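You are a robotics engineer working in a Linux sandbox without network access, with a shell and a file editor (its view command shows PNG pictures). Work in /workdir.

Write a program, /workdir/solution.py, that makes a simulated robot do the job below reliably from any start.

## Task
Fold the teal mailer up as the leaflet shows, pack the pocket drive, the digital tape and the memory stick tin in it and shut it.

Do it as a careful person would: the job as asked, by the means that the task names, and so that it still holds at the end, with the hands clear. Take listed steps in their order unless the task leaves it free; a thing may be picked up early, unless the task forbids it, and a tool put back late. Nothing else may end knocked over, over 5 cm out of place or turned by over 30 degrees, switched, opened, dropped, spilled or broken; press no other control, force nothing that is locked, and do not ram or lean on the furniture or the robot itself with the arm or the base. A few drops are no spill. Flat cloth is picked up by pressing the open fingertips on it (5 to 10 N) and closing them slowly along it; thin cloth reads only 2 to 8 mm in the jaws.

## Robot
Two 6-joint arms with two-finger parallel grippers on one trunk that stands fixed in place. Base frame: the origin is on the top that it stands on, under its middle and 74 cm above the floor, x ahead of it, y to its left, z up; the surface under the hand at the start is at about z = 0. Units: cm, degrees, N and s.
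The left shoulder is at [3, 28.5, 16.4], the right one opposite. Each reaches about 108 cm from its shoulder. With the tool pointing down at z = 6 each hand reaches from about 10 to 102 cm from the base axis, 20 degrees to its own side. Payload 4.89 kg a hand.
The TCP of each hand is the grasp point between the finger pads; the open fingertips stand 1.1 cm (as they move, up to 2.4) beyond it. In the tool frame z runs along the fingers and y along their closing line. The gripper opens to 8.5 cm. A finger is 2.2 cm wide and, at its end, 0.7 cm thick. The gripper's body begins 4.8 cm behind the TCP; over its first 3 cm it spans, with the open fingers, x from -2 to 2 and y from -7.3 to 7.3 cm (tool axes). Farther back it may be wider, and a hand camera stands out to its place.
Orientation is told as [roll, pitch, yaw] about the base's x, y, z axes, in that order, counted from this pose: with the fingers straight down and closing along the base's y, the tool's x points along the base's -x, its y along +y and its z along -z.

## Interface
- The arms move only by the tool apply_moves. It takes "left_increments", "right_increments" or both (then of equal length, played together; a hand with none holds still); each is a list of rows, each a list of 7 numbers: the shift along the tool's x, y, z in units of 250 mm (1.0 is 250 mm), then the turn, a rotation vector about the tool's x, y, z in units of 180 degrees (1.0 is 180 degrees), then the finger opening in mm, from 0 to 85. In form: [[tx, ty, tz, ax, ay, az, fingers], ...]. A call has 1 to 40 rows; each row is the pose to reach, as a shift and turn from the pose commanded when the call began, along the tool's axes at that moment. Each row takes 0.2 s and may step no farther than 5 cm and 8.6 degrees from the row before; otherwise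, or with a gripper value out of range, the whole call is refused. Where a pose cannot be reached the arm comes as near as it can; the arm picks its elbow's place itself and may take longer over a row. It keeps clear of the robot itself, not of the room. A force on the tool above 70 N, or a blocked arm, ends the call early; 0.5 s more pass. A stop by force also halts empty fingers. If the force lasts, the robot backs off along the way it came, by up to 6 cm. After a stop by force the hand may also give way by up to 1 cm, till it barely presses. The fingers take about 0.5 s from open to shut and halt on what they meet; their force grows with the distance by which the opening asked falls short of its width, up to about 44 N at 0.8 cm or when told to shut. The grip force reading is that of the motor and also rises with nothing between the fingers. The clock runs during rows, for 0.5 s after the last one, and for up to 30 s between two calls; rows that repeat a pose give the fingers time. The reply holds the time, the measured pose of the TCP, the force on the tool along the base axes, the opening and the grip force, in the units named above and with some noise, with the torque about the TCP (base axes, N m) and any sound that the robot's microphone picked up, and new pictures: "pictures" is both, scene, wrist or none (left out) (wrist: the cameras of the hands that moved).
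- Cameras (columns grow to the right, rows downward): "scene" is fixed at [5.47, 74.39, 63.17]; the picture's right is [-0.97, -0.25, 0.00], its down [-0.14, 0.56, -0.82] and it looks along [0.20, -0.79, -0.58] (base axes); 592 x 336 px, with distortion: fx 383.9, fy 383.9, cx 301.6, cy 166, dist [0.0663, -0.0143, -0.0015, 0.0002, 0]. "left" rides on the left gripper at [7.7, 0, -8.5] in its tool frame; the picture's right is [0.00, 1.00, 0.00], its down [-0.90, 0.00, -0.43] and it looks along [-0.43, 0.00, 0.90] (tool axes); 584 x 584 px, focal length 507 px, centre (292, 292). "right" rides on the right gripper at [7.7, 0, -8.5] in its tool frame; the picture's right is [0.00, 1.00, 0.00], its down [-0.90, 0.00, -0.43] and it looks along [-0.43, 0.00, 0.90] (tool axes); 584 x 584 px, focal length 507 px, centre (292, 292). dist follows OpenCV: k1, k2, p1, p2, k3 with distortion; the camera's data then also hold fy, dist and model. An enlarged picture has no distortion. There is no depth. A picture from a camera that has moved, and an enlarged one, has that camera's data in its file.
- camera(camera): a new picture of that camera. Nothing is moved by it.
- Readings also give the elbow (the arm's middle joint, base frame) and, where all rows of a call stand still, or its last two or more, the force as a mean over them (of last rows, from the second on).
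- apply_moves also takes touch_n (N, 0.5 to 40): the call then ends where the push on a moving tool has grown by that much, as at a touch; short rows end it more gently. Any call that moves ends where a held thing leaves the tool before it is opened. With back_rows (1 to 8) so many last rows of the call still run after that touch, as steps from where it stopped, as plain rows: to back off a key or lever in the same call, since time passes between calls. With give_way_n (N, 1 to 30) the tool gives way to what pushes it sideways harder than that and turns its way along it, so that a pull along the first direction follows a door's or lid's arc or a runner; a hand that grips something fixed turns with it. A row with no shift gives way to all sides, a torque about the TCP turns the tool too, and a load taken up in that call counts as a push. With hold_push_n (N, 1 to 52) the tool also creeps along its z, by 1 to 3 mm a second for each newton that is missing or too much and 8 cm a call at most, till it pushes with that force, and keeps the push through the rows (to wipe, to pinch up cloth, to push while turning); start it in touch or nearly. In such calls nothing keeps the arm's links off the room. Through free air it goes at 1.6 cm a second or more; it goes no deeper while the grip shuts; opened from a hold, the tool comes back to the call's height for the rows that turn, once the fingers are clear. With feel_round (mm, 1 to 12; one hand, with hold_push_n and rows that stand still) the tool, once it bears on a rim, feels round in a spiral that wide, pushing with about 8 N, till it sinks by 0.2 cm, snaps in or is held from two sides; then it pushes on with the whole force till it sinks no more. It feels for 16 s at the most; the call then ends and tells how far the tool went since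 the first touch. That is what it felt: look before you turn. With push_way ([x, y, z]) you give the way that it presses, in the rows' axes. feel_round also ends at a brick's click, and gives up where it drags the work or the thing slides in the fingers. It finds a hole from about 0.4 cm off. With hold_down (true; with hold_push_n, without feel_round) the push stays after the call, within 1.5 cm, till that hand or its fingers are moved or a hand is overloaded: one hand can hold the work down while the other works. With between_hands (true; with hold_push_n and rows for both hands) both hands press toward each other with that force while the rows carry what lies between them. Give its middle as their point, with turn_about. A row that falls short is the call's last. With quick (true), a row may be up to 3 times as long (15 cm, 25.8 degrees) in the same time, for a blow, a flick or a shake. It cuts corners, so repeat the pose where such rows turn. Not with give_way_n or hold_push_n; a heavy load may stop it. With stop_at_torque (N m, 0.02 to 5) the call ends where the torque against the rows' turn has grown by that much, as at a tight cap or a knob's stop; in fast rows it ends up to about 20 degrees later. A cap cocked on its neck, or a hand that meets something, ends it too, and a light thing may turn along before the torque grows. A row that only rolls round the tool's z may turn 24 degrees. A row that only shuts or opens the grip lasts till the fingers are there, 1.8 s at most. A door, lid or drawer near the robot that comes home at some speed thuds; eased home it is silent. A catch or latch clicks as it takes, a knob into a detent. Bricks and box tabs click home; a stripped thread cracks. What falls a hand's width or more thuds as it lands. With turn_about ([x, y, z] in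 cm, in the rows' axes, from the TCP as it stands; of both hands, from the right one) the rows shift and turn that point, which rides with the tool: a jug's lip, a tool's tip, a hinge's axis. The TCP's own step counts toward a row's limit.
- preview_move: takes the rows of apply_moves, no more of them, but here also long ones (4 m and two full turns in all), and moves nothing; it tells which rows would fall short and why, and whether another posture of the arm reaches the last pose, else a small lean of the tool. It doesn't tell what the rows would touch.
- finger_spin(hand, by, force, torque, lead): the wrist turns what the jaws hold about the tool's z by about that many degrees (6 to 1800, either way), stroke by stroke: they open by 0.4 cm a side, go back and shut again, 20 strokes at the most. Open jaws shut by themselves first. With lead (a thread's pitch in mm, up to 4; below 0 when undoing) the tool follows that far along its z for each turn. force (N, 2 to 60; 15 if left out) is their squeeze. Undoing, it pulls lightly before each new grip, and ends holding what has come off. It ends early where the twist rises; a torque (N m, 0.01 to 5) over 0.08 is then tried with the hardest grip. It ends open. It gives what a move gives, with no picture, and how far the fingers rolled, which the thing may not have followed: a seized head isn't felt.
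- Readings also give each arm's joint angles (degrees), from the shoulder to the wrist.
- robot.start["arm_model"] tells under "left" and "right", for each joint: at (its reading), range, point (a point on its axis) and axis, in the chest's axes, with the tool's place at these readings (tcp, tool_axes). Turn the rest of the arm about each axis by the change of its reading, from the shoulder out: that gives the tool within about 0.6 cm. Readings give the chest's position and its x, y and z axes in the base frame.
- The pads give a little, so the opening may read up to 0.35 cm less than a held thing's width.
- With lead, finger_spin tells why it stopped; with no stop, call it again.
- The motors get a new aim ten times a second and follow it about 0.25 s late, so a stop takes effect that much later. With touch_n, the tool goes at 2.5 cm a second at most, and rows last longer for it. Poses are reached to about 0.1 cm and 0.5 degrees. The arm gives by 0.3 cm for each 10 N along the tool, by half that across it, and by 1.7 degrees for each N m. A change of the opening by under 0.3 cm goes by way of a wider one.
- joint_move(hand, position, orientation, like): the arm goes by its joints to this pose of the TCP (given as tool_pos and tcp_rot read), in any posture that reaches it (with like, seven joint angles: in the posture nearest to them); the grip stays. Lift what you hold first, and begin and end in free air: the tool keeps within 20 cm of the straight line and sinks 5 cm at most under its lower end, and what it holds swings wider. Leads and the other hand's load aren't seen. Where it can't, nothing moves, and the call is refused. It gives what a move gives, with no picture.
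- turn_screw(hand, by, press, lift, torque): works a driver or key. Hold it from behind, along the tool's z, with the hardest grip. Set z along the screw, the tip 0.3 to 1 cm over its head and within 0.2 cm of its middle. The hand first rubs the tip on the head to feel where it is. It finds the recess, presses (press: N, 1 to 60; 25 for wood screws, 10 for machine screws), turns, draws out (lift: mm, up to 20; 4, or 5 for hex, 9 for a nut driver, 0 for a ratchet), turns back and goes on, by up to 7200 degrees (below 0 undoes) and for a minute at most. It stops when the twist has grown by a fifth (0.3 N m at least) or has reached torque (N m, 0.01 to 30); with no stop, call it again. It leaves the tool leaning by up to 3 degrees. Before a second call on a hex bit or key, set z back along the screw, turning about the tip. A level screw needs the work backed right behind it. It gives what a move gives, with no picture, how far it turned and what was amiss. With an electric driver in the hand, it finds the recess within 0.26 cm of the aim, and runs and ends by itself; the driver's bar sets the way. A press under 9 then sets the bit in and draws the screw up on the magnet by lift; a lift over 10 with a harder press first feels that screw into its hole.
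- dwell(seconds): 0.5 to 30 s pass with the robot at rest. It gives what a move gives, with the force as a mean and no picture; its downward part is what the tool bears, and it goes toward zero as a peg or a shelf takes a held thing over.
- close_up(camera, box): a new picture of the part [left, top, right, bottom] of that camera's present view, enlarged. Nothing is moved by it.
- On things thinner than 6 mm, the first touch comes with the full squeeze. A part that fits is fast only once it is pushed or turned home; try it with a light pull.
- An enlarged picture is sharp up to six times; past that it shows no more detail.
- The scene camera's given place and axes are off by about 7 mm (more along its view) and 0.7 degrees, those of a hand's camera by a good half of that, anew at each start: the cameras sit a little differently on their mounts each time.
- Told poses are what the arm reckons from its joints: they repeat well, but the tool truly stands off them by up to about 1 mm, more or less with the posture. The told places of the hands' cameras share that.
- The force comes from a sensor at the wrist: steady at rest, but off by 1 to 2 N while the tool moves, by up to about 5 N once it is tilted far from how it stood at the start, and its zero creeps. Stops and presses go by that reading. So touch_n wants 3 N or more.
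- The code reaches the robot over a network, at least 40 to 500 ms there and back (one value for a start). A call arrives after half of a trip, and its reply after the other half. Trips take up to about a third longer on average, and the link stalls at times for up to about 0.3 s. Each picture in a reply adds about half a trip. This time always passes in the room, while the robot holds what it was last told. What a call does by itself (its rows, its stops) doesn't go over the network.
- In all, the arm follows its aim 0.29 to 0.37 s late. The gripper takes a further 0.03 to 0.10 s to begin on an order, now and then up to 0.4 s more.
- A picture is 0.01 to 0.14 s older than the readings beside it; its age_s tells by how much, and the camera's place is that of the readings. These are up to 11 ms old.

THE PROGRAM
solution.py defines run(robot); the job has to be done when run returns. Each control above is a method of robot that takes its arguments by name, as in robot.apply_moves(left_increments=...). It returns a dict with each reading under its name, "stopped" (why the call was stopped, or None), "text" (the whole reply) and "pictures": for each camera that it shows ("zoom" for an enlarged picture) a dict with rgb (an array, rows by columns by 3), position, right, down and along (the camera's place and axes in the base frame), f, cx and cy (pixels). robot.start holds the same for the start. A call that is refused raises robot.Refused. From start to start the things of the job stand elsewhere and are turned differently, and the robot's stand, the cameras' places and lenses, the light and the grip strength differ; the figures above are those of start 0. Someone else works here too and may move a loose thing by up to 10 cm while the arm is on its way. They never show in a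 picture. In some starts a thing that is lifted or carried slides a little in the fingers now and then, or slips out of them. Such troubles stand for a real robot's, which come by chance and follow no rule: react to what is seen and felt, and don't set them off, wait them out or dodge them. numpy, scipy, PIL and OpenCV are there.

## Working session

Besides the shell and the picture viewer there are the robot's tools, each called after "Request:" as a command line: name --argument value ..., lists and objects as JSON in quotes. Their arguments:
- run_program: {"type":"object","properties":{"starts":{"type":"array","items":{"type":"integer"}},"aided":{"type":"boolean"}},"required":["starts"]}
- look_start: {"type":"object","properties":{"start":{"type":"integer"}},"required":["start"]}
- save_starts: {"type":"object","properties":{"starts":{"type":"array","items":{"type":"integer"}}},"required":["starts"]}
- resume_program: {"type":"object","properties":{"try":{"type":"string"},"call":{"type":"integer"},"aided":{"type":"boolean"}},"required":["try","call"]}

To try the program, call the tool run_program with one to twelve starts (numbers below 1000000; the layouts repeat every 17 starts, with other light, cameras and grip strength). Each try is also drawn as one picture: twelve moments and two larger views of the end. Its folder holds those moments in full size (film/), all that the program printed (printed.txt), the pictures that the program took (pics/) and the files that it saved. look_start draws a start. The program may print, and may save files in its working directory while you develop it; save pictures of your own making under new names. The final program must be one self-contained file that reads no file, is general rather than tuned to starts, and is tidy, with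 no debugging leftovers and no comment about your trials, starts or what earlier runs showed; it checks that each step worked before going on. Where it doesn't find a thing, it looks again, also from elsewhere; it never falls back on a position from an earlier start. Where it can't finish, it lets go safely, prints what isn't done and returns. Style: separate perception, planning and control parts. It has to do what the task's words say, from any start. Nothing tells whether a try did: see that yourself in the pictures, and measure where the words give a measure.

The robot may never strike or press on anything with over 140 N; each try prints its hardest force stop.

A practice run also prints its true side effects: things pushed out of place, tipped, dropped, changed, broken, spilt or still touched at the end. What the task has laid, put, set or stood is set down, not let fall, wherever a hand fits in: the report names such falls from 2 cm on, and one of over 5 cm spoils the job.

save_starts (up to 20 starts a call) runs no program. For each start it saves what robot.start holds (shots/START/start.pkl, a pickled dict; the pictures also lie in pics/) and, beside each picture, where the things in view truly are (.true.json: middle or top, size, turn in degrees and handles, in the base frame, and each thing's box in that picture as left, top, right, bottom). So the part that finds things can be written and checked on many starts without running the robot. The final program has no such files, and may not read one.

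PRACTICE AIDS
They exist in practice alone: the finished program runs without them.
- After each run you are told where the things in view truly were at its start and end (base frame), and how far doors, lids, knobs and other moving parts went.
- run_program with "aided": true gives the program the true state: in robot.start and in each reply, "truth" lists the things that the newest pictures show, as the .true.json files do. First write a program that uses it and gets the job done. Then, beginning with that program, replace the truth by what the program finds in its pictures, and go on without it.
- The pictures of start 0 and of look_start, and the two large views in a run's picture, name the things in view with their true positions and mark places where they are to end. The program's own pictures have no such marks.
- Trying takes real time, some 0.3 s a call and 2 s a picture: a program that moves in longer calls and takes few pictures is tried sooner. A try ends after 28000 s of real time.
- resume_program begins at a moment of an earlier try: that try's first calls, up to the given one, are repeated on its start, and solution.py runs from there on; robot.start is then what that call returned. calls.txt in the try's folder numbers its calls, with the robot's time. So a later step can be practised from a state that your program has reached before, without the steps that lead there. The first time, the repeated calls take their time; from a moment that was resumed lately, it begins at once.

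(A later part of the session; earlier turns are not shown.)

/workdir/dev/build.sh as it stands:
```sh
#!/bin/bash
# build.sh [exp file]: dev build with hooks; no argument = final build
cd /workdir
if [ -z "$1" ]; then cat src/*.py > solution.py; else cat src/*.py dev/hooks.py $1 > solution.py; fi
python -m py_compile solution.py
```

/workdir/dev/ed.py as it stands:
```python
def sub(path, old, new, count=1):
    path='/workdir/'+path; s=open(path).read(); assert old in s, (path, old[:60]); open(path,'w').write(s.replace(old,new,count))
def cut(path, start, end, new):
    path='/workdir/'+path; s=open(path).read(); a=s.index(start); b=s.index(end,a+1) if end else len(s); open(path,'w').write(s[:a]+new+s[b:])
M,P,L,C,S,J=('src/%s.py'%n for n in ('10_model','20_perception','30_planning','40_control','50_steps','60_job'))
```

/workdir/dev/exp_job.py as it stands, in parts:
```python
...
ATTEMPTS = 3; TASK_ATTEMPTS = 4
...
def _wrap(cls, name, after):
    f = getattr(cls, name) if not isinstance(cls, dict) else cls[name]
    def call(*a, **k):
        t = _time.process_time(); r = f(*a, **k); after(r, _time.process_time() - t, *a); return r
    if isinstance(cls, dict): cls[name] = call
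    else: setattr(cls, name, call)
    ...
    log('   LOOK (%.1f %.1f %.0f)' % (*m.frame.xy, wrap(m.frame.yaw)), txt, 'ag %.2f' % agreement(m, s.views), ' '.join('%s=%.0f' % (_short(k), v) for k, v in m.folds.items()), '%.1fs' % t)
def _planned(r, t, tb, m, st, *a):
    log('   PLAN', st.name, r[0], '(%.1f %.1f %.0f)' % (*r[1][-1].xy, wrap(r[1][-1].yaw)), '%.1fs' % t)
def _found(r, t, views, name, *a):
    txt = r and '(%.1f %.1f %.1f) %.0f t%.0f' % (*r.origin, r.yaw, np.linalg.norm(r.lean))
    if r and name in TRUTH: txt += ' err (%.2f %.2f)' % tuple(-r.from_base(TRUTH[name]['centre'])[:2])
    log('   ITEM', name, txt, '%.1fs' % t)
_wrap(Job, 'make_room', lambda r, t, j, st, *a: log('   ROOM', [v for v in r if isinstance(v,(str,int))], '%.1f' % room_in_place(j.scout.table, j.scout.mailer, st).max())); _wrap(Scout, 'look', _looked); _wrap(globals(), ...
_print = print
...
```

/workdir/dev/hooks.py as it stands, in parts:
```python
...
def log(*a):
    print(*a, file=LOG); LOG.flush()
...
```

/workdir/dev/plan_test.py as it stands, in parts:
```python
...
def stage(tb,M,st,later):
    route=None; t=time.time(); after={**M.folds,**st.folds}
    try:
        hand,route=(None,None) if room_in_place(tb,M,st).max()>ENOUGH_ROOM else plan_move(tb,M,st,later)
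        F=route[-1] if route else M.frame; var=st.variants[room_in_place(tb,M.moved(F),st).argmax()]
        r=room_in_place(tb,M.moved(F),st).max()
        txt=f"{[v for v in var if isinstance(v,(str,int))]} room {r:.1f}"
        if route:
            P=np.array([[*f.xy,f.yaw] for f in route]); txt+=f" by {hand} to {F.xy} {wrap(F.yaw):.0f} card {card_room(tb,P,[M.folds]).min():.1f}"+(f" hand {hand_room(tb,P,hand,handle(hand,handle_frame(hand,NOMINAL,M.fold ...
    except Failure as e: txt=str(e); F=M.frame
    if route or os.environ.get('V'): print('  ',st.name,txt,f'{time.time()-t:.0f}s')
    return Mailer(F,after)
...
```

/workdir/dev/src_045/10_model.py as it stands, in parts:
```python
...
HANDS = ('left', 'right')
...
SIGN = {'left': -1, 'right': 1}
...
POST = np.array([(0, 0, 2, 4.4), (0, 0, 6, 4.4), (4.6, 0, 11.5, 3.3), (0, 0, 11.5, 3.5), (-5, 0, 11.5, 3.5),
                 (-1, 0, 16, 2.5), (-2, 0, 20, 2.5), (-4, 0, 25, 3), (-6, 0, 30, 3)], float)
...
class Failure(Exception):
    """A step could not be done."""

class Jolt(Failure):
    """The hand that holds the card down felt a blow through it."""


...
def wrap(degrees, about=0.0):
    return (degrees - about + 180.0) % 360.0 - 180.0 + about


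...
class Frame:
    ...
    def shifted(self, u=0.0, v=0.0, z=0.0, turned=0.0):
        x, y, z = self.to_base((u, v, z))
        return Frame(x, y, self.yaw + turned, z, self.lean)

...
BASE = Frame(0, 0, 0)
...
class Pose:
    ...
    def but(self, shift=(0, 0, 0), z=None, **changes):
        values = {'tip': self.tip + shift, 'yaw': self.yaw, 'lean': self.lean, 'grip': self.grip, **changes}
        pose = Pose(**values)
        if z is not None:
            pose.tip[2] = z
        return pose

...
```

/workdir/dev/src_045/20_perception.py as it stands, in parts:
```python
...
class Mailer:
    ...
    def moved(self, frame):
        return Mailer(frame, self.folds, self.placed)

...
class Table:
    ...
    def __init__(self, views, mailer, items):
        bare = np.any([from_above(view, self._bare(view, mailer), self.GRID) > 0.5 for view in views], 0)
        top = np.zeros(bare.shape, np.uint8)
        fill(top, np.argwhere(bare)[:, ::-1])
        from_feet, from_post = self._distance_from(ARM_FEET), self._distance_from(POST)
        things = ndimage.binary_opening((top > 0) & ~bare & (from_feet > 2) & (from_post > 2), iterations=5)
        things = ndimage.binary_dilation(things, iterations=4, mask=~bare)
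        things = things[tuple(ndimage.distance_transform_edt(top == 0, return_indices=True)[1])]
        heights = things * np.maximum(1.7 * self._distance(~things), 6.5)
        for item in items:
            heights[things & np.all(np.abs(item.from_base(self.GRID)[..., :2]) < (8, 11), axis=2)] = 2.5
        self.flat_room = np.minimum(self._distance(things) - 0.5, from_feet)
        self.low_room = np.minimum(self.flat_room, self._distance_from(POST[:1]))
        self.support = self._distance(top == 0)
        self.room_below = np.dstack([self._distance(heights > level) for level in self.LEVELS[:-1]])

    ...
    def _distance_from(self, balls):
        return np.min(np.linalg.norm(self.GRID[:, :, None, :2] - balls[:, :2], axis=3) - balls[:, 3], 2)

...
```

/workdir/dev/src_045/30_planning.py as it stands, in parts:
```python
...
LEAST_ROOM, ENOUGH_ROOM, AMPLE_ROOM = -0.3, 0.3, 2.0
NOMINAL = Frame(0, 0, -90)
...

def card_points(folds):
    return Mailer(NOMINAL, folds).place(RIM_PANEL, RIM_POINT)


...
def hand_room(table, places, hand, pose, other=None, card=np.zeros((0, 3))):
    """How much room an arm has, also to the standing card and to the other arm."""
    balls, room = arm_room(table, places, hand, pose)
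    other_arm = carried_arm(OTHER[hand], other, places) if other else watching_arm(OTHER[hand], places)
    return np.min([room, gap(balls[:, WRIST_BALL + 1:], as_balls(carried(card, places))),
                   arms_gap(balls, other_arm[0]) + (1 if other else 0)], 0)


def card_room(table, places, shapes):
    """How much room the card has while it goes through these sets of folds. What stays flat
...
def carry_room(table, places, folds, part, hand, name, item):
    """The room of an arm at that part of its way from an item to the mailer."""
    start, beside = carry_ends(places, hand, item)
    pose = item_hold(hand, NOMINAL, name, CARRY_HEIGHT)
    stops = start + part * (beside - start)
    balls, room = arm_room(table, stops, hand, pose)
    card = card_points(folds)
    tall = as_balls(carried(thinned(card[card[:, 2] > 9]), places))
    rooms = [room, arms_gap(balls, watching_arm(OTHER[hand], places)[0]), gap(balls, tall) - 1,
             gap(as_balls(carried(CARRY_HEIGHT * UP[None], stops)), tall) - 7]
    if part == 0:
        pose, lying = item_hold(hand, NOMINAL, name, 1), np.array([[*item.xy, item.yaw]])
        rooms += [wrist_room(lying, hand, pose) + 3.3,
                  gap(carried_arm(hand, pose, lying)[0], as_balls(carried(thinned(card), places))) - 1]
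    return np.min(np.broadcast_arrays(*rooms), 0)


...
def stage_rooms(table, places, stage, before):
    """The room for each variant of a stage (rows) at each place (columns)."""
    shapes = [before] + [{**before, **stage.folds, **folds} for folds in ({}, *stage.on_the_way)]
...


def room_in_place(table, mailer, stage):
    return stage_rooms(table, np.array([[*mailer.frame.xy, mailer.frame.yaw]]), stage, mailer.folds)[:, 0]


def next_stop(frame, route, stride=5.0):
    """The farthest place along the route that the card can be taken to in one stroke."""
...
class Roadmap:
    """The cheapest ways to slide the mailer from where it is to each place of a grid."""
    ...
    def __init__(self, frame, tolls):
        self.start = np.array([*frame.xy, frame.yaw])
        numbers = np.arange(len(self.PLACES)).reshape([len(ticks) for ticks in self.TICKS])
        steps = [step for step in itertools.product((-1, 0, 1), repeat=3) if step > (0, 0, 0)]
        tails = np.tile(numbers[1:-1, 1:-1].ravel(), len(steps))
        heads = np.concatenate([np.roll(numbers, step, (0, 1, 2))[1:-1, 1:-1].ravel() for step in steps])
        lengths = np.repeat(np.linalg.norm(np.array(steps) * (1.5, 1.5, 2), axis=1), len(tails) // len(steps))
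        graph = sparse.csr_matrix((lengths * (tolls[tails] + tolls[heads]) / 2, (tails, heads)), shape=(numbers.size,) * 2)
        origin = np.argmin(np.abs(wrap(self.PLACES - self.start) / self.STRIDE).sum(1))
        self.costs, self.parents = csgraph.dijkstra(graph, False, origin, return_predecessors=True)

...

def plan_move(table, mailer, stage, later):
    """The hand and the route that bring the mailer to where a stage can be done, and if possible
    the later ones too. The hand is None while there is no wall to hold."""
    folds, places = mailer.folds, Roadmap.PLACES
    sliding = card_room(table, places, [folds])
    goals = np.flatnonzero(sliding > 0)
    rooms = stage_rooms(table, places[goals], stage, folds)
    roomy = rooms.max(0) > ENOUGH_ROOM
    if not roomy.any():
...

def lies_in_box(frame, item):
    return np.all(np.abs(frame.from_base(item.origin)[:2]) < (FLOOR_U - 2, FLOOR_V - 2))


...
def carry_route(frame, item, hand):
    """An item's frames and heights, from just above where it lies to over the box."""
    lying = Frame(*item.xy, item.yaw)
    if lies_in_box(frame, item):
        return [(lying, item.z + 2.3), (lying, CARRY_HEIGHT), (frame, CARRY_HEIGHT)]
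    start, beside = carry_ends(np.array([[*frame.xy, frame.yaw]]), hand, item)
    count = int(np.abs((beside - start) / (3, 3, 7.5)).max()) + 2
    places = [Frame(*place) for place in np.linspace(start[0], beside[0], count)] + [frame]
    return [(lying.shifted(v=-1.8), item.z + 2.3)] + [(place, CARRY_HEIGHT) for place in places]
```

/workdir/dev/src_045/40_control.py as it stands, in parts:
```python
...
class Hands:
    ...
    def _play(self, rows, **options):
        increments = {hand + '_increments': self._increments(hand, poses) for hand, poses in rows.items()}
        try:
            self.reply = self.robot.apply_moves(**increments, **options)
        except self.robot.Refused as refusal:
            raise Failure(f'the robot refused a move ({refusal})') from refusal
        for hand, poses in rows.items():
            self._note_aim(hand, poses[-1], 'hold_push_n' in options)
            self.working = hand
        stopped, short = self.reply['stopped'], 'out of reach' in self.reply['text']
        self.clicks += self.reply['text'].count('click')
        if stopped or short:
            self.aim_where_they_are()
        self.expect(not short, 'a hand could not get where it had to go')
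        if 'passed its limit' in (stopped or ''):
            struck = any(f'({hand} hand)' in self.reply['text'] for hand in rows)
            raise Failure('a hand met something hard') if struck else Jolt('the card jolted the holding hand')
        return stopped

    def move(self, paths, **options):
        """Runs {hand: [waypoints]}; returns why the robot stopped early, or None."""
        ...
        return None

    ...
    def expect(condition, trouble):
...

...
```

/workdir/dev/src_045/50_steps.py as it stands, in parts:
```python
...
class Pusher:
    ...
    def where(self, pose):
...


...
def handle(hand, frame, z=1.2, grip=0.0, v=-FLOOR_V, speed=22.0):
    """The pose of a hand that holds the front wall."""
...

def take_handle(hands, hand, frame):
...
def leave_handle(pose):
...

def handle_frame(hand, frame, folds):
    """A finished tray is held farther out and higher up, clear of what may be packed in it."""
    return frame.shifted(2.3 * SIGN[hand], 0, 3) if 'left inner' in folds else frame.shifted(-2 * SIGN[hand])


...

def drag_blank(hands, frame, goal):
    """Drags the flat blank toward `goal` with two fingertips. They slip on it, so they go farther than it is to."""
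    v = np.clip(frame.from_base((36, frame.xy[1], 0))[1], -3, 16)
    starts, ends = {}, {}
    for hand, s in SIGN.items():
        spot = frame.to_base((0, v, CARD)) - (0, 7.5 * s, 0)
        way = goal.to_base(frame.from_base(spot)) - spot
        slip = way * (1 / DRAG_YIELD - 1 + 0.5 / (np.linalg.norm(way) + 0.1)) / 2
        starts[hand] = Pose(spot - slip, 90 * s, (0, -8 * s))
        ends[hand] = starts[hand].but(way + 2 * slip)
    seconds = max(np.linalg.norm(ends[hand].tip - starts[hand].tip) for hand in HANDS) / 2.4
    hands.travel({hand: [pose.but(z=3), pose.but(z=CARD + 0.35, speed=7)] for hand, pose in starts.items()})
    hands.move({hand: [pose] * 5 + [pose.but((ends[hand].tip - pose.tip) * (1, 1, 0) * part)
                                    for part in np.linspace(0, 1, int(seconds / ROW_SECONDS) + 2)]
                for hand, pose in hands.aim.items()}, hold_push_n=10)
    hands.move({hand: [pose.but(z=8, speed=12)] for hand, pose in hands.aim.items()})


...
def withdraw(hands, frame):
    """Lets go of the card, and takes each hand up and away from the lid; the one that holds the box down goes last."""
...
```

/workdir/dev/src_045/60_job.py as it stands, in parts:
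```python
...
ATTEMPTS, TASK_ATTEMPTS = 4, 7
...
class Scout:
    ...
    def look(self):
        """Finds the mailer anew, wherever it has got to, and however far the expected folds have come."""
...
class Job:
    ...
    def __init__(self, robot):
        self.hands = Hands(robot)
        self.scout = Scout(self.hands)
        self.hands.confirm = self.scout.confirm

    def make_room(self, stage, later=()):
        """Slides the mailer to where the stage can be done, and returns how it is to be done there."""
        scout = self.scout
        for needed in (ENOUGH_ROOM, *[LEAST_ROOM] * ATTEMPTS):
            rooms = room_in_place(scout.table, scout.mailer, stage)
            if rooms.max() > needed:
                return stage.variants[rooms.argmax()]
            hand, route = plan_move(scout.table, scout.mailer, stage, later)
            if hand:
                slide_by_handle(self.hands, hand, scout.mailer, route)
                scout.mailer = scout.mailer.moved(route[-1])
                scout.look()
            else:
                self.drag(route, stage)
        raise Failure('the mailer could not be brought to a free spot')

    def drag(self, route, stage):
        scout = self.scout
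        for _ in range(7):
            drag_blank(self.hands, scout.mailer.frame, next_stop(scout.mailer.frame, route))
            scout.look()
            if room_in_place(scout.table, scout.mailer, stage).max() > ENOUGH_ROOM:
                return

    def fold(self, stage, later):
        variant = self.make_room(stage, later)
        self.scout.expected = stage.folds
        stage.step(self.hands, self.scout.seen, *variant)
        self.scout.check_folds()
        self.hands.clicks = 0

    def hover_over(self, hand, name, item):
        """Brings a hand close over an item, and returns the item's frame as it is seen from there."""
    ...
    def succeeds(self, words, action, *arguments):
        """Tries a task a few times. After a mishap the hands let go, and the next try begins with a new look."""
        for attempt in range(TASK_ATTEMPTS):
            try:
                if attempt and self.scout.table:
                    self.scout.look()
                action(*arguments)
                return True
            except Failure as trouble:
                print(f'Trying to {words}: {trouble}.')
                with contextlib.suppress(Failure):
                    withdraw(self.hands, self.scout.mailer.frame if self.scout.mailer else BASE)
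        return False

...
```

```bash
cd /workdir && cat > /tmp/e.py <<'E'
import sys; sys.path.insert(0,'dev')
from ed import *
cut(L,'def plan_move(','def lies_in_box(','''class Relocation:
    """Plans how to bring the mailer to where a stage can be done, and if possible the later ones too."""

    def __init__(self, table, mailer, stage, later=()):
        self.table, self.mailer, places = table, mailer, Roadmap.PLACES
        sliding = card_room(table, places, [mailer.folds])
        self.passable = sliding > -3
        self.tolls = np.where(self.passable, 1 + 3 * crampedness(sliding), 1e4)
        goals = np.flatnonzero(sliding > 0)
        rooms = stage_rooms(table, places[goals], stage, mailer.folds).max(0)
        self.goals, rooms = goals[rooms > ENOUGH_ROOM], rooms[rooms > ENOUGH_ROOM]
        if not len(rooms):
            raise Failure('there is no room on the table for it')
        self.penalties = 15 * crampedness(rooms) + 0.25 * np.abs(wrap(places[self.goals, 2] - NOMINAL.yaw))
        lasting, reached = np.arange(len(rooms)), {**mailer.folds, **stage.folds}
        for following in later:
            lasting = lasting[stage_rooms(table, places[self.goals[lasting]], following, reached).max(0) > 0.8]
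            self.penalties[lasting] -= 40
            reached.update(following.folds)

    def shun(self, frames):
        """Keeps away from places that have turned out to be bad."""
        for frame in frames:
            offsets = wrap(Roadmap.PLACES[self.goals] - as_places([frame])) / Roadmap.STRIDE
            self.penalties += 300 * (np.abs(offsets).max(1) < 0.9)

    def cheapest(self, extra_tolls=0):
        """The cost of the best route, and that route."""
        tolls = self.tolls.copy()
        tolls[self.passable] += extra_tolls
        roadmap = Roadmap(self.mailer.frame, tolls)
        totals = roadmap.costs[self.goals] + self.penalties
        return totals.min(), roadmap.route(self.goals[totals.argmin()])

    def slides(self):
        """The ways to slide the mailer by its front wall, the best first: the hand, where it takes hold, and the route."""
        def room(places, hand, spot):
            return hand_room(self.table, places, hand, handle(hand, NOMINAL.shifted(*spot)))

        options = []
        for hand in HANDS:
            spots = handle_spots(hand, self.mailer.folds)
            cost, route = self.cheapest(30 * crampedness(room(Roadmap.PLACES[self.passable], hand, spots[0]) + 1))
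            options += [(cost + 30 * crampedness(room(as_places(route), hand, spot).min()), hand, spot, route) for spot in spots]
        return [option[1:] for option in sorted(options, key=lambda option: option[0])]


''')
sub(L,'''def card_points(folds):''','''def as_places(frames):
    return np.array([[*frame.xy, frame.yaw] for frame in frames])


def crampedness(room):
    return np.maximum(AMPLE_ROOM - room, 0) ** 2


def card_points(folds):''')
sub(L,"np.array([[*item.xy, item.yaw]])","as_places([item])")
sub(L,"np.array([[*mailer.frame.xy, mailer.frame.yaw]])","as_places([mailer.frame])")
sub(L,"np.array([[*frame.xy, frame.yaw]])","as_places([frame])")
sub(L,"self.start = np.array([*frame.xy, frame.yaw])","self.start = as_places([frame])")
cut(S,'def handle_frame(','def drag_blank(','''def handle_spots(hand, folds):
    """How far from its usual spot a hand may hold the front wall. A finished tray is held farther
    out and higher up, clear of what may be packed in it."""
    return [(2.3 * SIGN[hand], 0, 3)] if 'left inner' in folds else [(0, 0, 0), (-2, 0, 0), (2, 0, 0)]


def slide_by_handle(hands, mailer, hand, spot, route):
    take_handle(hands, hand, mailer.frame.shifted(*spot))
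    path = [hands.aim[hand]]
    for place in route:
        pose = handle(hand, place.shifted(*spot))
        path.append(pose.but(yaw=wrap(pose.yaw, path[-1].yaw), speed=7))
    hands.move({hand: path})
    hands.move({hand: leave_handle(path[-1])})


''')
sub(M,'''class Jolt(Failure):''','''class OutOfReach(Failure):
    """An arm could not take up a pose."""


class Jolt(Failure):''')
sub(C,'''        self.expect(not short, 'a hand could not get where it had to go')
''','''        if short:
            raise OutOfReach('a hand could not get where it had to go')
''')
sub(P,"self.low_room = np.minimum(self.flat_room, self._distance_from(POST[:1]))","self.low_room = np.min([self.flat_room, from_feet - 1, self._distance_from(POST[:1])], 0)")
cut(J,'    def make_room(','    def fold(','''    def make_room(self, stage, later=()):
        """Brings the mailer to where the stage can be done, and returns how it is to be done there."""
        scout = self.scout
        for needed in (np.inf if self.bad_places else ENOUGH_ROOM, *[LEAST_ROOM] * ATTEMPTS):
            rooms = room_in_place(scout.table, scout.mailer, stage)
            if rooms.max() > needed:
                return stage.variants[rooms.argmax()]
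            has_wall = 'front' in scout.mailer.folds
            plan = Relocation(scout.table, scout.mailer, stage, later if has_wall else ())
            plan.shun(self.bad_places)
            if has_wall:
                self.slide(plan.slides())
            else:
                self.drag(plan.cheapest()[1], stage)
        raise Failure('the mailer could not be brought to a free spot')

    def slide(self, options):
        """Takes the best of these ways to slide the mailer, or the next one each time that an arm has fallen short."""
        hand, spot, route = options[len(self.bad_places) % len(options)]
        slide_by_handle(self.hands, self.scout.mailer, hand, spot, route)
        self.scout.mailer = self.scout.mailer.moved(route[-1])
        self.scout.look()

    def drag(self, route, stage):
        scout = self.scout
        for _ in range(7):
            drag_blank(self.hands, scout.mailer.frame, next_stop(scout.mailer.frame, route))
            scout.look()
            if room_in_place(scout.table, scout.mailer, stage).max() > ENOUGH_ROOM:
                return

''')
sub(J,'''        self.hands.confirm = self.scout.confirm
''','''        self.hands.confirm = self.scout.confirm
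        self.bad_places = []         # where the mailer lay when an arm fell short in the task under way
''')
sub(J,'''        for attempt in range(TASK_ATTEMPTS):
''','''        self.bad_places = []
        for attempt in range(TASK_ATTEMPTS):
''')
sub(J,'''                with contextlib.suppress(Failure):
                    withdraw(self.hands, self.scout.mailer.frame if self.scout.mailer else BASE)
''','''                frame = self.scout.mailer.frame if self.scout.mailer else BASE
                if isinstance(trouble, OutOfReach):
                    self.bad_places.append(frame)
                with contextlib.suppress(Failure):
                    withdraw(self.hands, frame)
''')
D='dev/exp_job.py'
cut(D,'def _planned(','def _found(','''def _planned(r, t, plan, *a):
    hand, spot, route = r[0]
    log('   PLAN', hand, spot[0], '(%.1f %.1f %.0f)' % (*route[-1].xy, wrap(route[-1].yaw)), 'hand %.1f' % hand_room(plan.table, as_places(route), hand, handle(hand, NOMINAL.shifted(*spot))).min(), '%.1fs' % t)
''')
sub(D,"_wrap(globals(), 'plan_move', _planned)","_wrap(Relocation, 'slides', _planned)")
T='dev/plan_test.py'
sub(T,"hand,route=(None,None) if room_in_place(tb,M,st).max()>ENOUGH_ROOM else plan_move(tb,M,st,later)","hand,spot,route=(None,None,None) if room_in_place(tb,M,st).max()>ENOUGH_ROOM else Relocation(tb,M,st,later).slides()[0] if 'front' in M.folds else (None,None,Relocation(tb,M,st).cheapest()[1])")
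sub(T,"handle_frame(hand,NOMINAL,M.folds)","NOMINAL.shifted(*spot)")
sub(T,"by {hand} to","by {hand} {spot and spot[0]} to")
E
python /tmp/e.py; (python dev/plan_test.py 0 13 > /tmp/p1.txt &  python dev/plan_test.py 3 5 8 10 14 > /tmp/p2.txt; wait); cat /tmp/p1.txt /tmp/p2.txt | grep "start\|front\|lid up\|back"
```

```text
/032_start0 [22.08 10.39] 161
   lid up ['left'] room 0.5 by right -2 to [22.   1.5] -84 card 0.6 hand 1.6 3s
032_start13 [17.7   6.22] 133
   lid up ['left'] room 1.2 by right -2 to [20.5 10.5] -114 card 1.6 hand 1.3 3s
   back wall ['right'] room 1.5 by left 2 to [23.5  3. ] -126 card 2.1 hand 2.6 3s
032_start10 [ 19.56 -13.21] -55
   front wall ['right', -6, -1] room 1.0 by None None to [ 17.5 -15. ] -72 card 1.5 11s
   lid up ['left'] room 0.6 by left 2 to [ 22. -12.] -54 card 0.6 hand 1.1 2s
   back wall ['right'] room 1.9 by left 0 to [25. -9.] -114 card 2.5 hand 2.0 3s
032_start14 [16.82 -7.86] -102
   front wall ['left', -6, 1] room 2.0 by None None to [22.  -7.5] -132 card 0.9 12s
   lid up ['left'] room 0.8 by right -2 to [ 22. -12.] -54 card 1.0 hand 0.9 2s
   back wall ['right'] room 2.0 by left 0 to [ 28.  -10.5] -114 card 2.5 hand 2.0 3s
/032_start3 [15.06 -7.01] -110
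   front wall ['left', -6, 1] room 2.3 by None None to [22.  -7.5] -132 card 1.0 13s
   lid up ['left'] room 0.5 by right -2 to [ 22. -12.] -54 card 0.5 hand 1.4 2s
   back wall ['right'] room 1.5 by left 0 to [25. -9.] -102 card 2.4 hand 2.0 3s
/032_start5 [17.75 -5.69] -59
   front wall ['right', -3, -1] room 1.5 by None None to [ 19. -15.] -84 card 1.5 16s
   lid up ['left'] room 0.6 by left 0 to [ 22. -12.] -54 card 1.5 hand 1.8 3s
   back wall ['right'] room 1.8 by left 0 to [25.  -7.5] -102 card 3.0 hand 2.0 4s
/032_start8 [ 15.91 -12.81] -79
   front wall ['right', -3, -1] room 1.0 by None None to [ 19.  -13.5] -84 card 1.0 8s
   lid up ['left'] room 0.5 by left 0 to [ 22. -12.] -54 card 0.5 hand 1.3 2s
   back wall ['right'] room 1.9 by left 0 to [ 28.  -10.5] -108 card 1.7 hand 2.0 3s
```

```bash
cd /workdir && cat > /tmp/e.py <<'E'
import sys; sys.path.insert(0,'dev')
from ed import *
sub(L,'''        self.goals, rooms = goals[rooms > ENOUGH_ROOM], rooms[rooms > ENOUGH_ROOM]
        if not len(rooms):
            raise Failure('there is no room on the table for it')
''','''        roomy = rooms > (ENOUGH_ROOM if np.any(rooms > ENOUGH_ROOM) else LEAST_ROOM)
        if not roomy.any():
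            raise Failure('there is no room on the table for it')
        self.goals, rooms = goals[roomy], rooms[roomy]
''')
E
python /tmp/e.py; for f in $(grep -l "slipped" runs/04*/log.txt); do echo -n "${f:5:12}: "; grep -B1 "PRINT.*slipped" $f | grep -v "PRINT\|^--" | sed -E 's/stopped in row ([0-9]+)[^|]*/ROW\1/; s/f\([^)]*\)//' | cut -c1-150; done
```

```text
040_start29/: 236 carry<fetch 688.9 L(-29.9 -9.7 10.32) g0.00  ROW11| drive[18.2, 16.0, 1.3] y-161 t8
040_start39/: 270 carry<fetch 657.5 L(-52.3 -27.3 10.31) g0.00  ROW7| drive[8.1, 27.1, 1.3] y-91 t0
041_start50/: 276 carry<fetch 735.4 L(-7.9 -1.2 10.47) g0.00  heard: thud ROW19| tin[33.6, 9.2, 0.9] y-173 t0
041_start56/: 213 carry<fetch 529.4 L(-30.0 -19.9 10.31) g0.00  ROW7| drive[13.1, 19.8, 1.9] y-95 t13 tape[16.8, 28.2, 1.3] y-88 t0
045_start183: 229 carry<fetch 589.0 R(31.3 17.6 10.28) g0.00  ROW9| tape[48.5, -23.1, 1.5] y125 t3
045_start78/: 288 carry<fetch 686.3 L(-31.7 -18.3 10.30) g0.00  stops so far: 1, the hardest at 70 N ROW9| tape[17.1, 21.6, 1.5] y-82 t3
```

```bash
cd /workdir && dev/build.sh dev/exp_job.py
```

```text
(no output)
```

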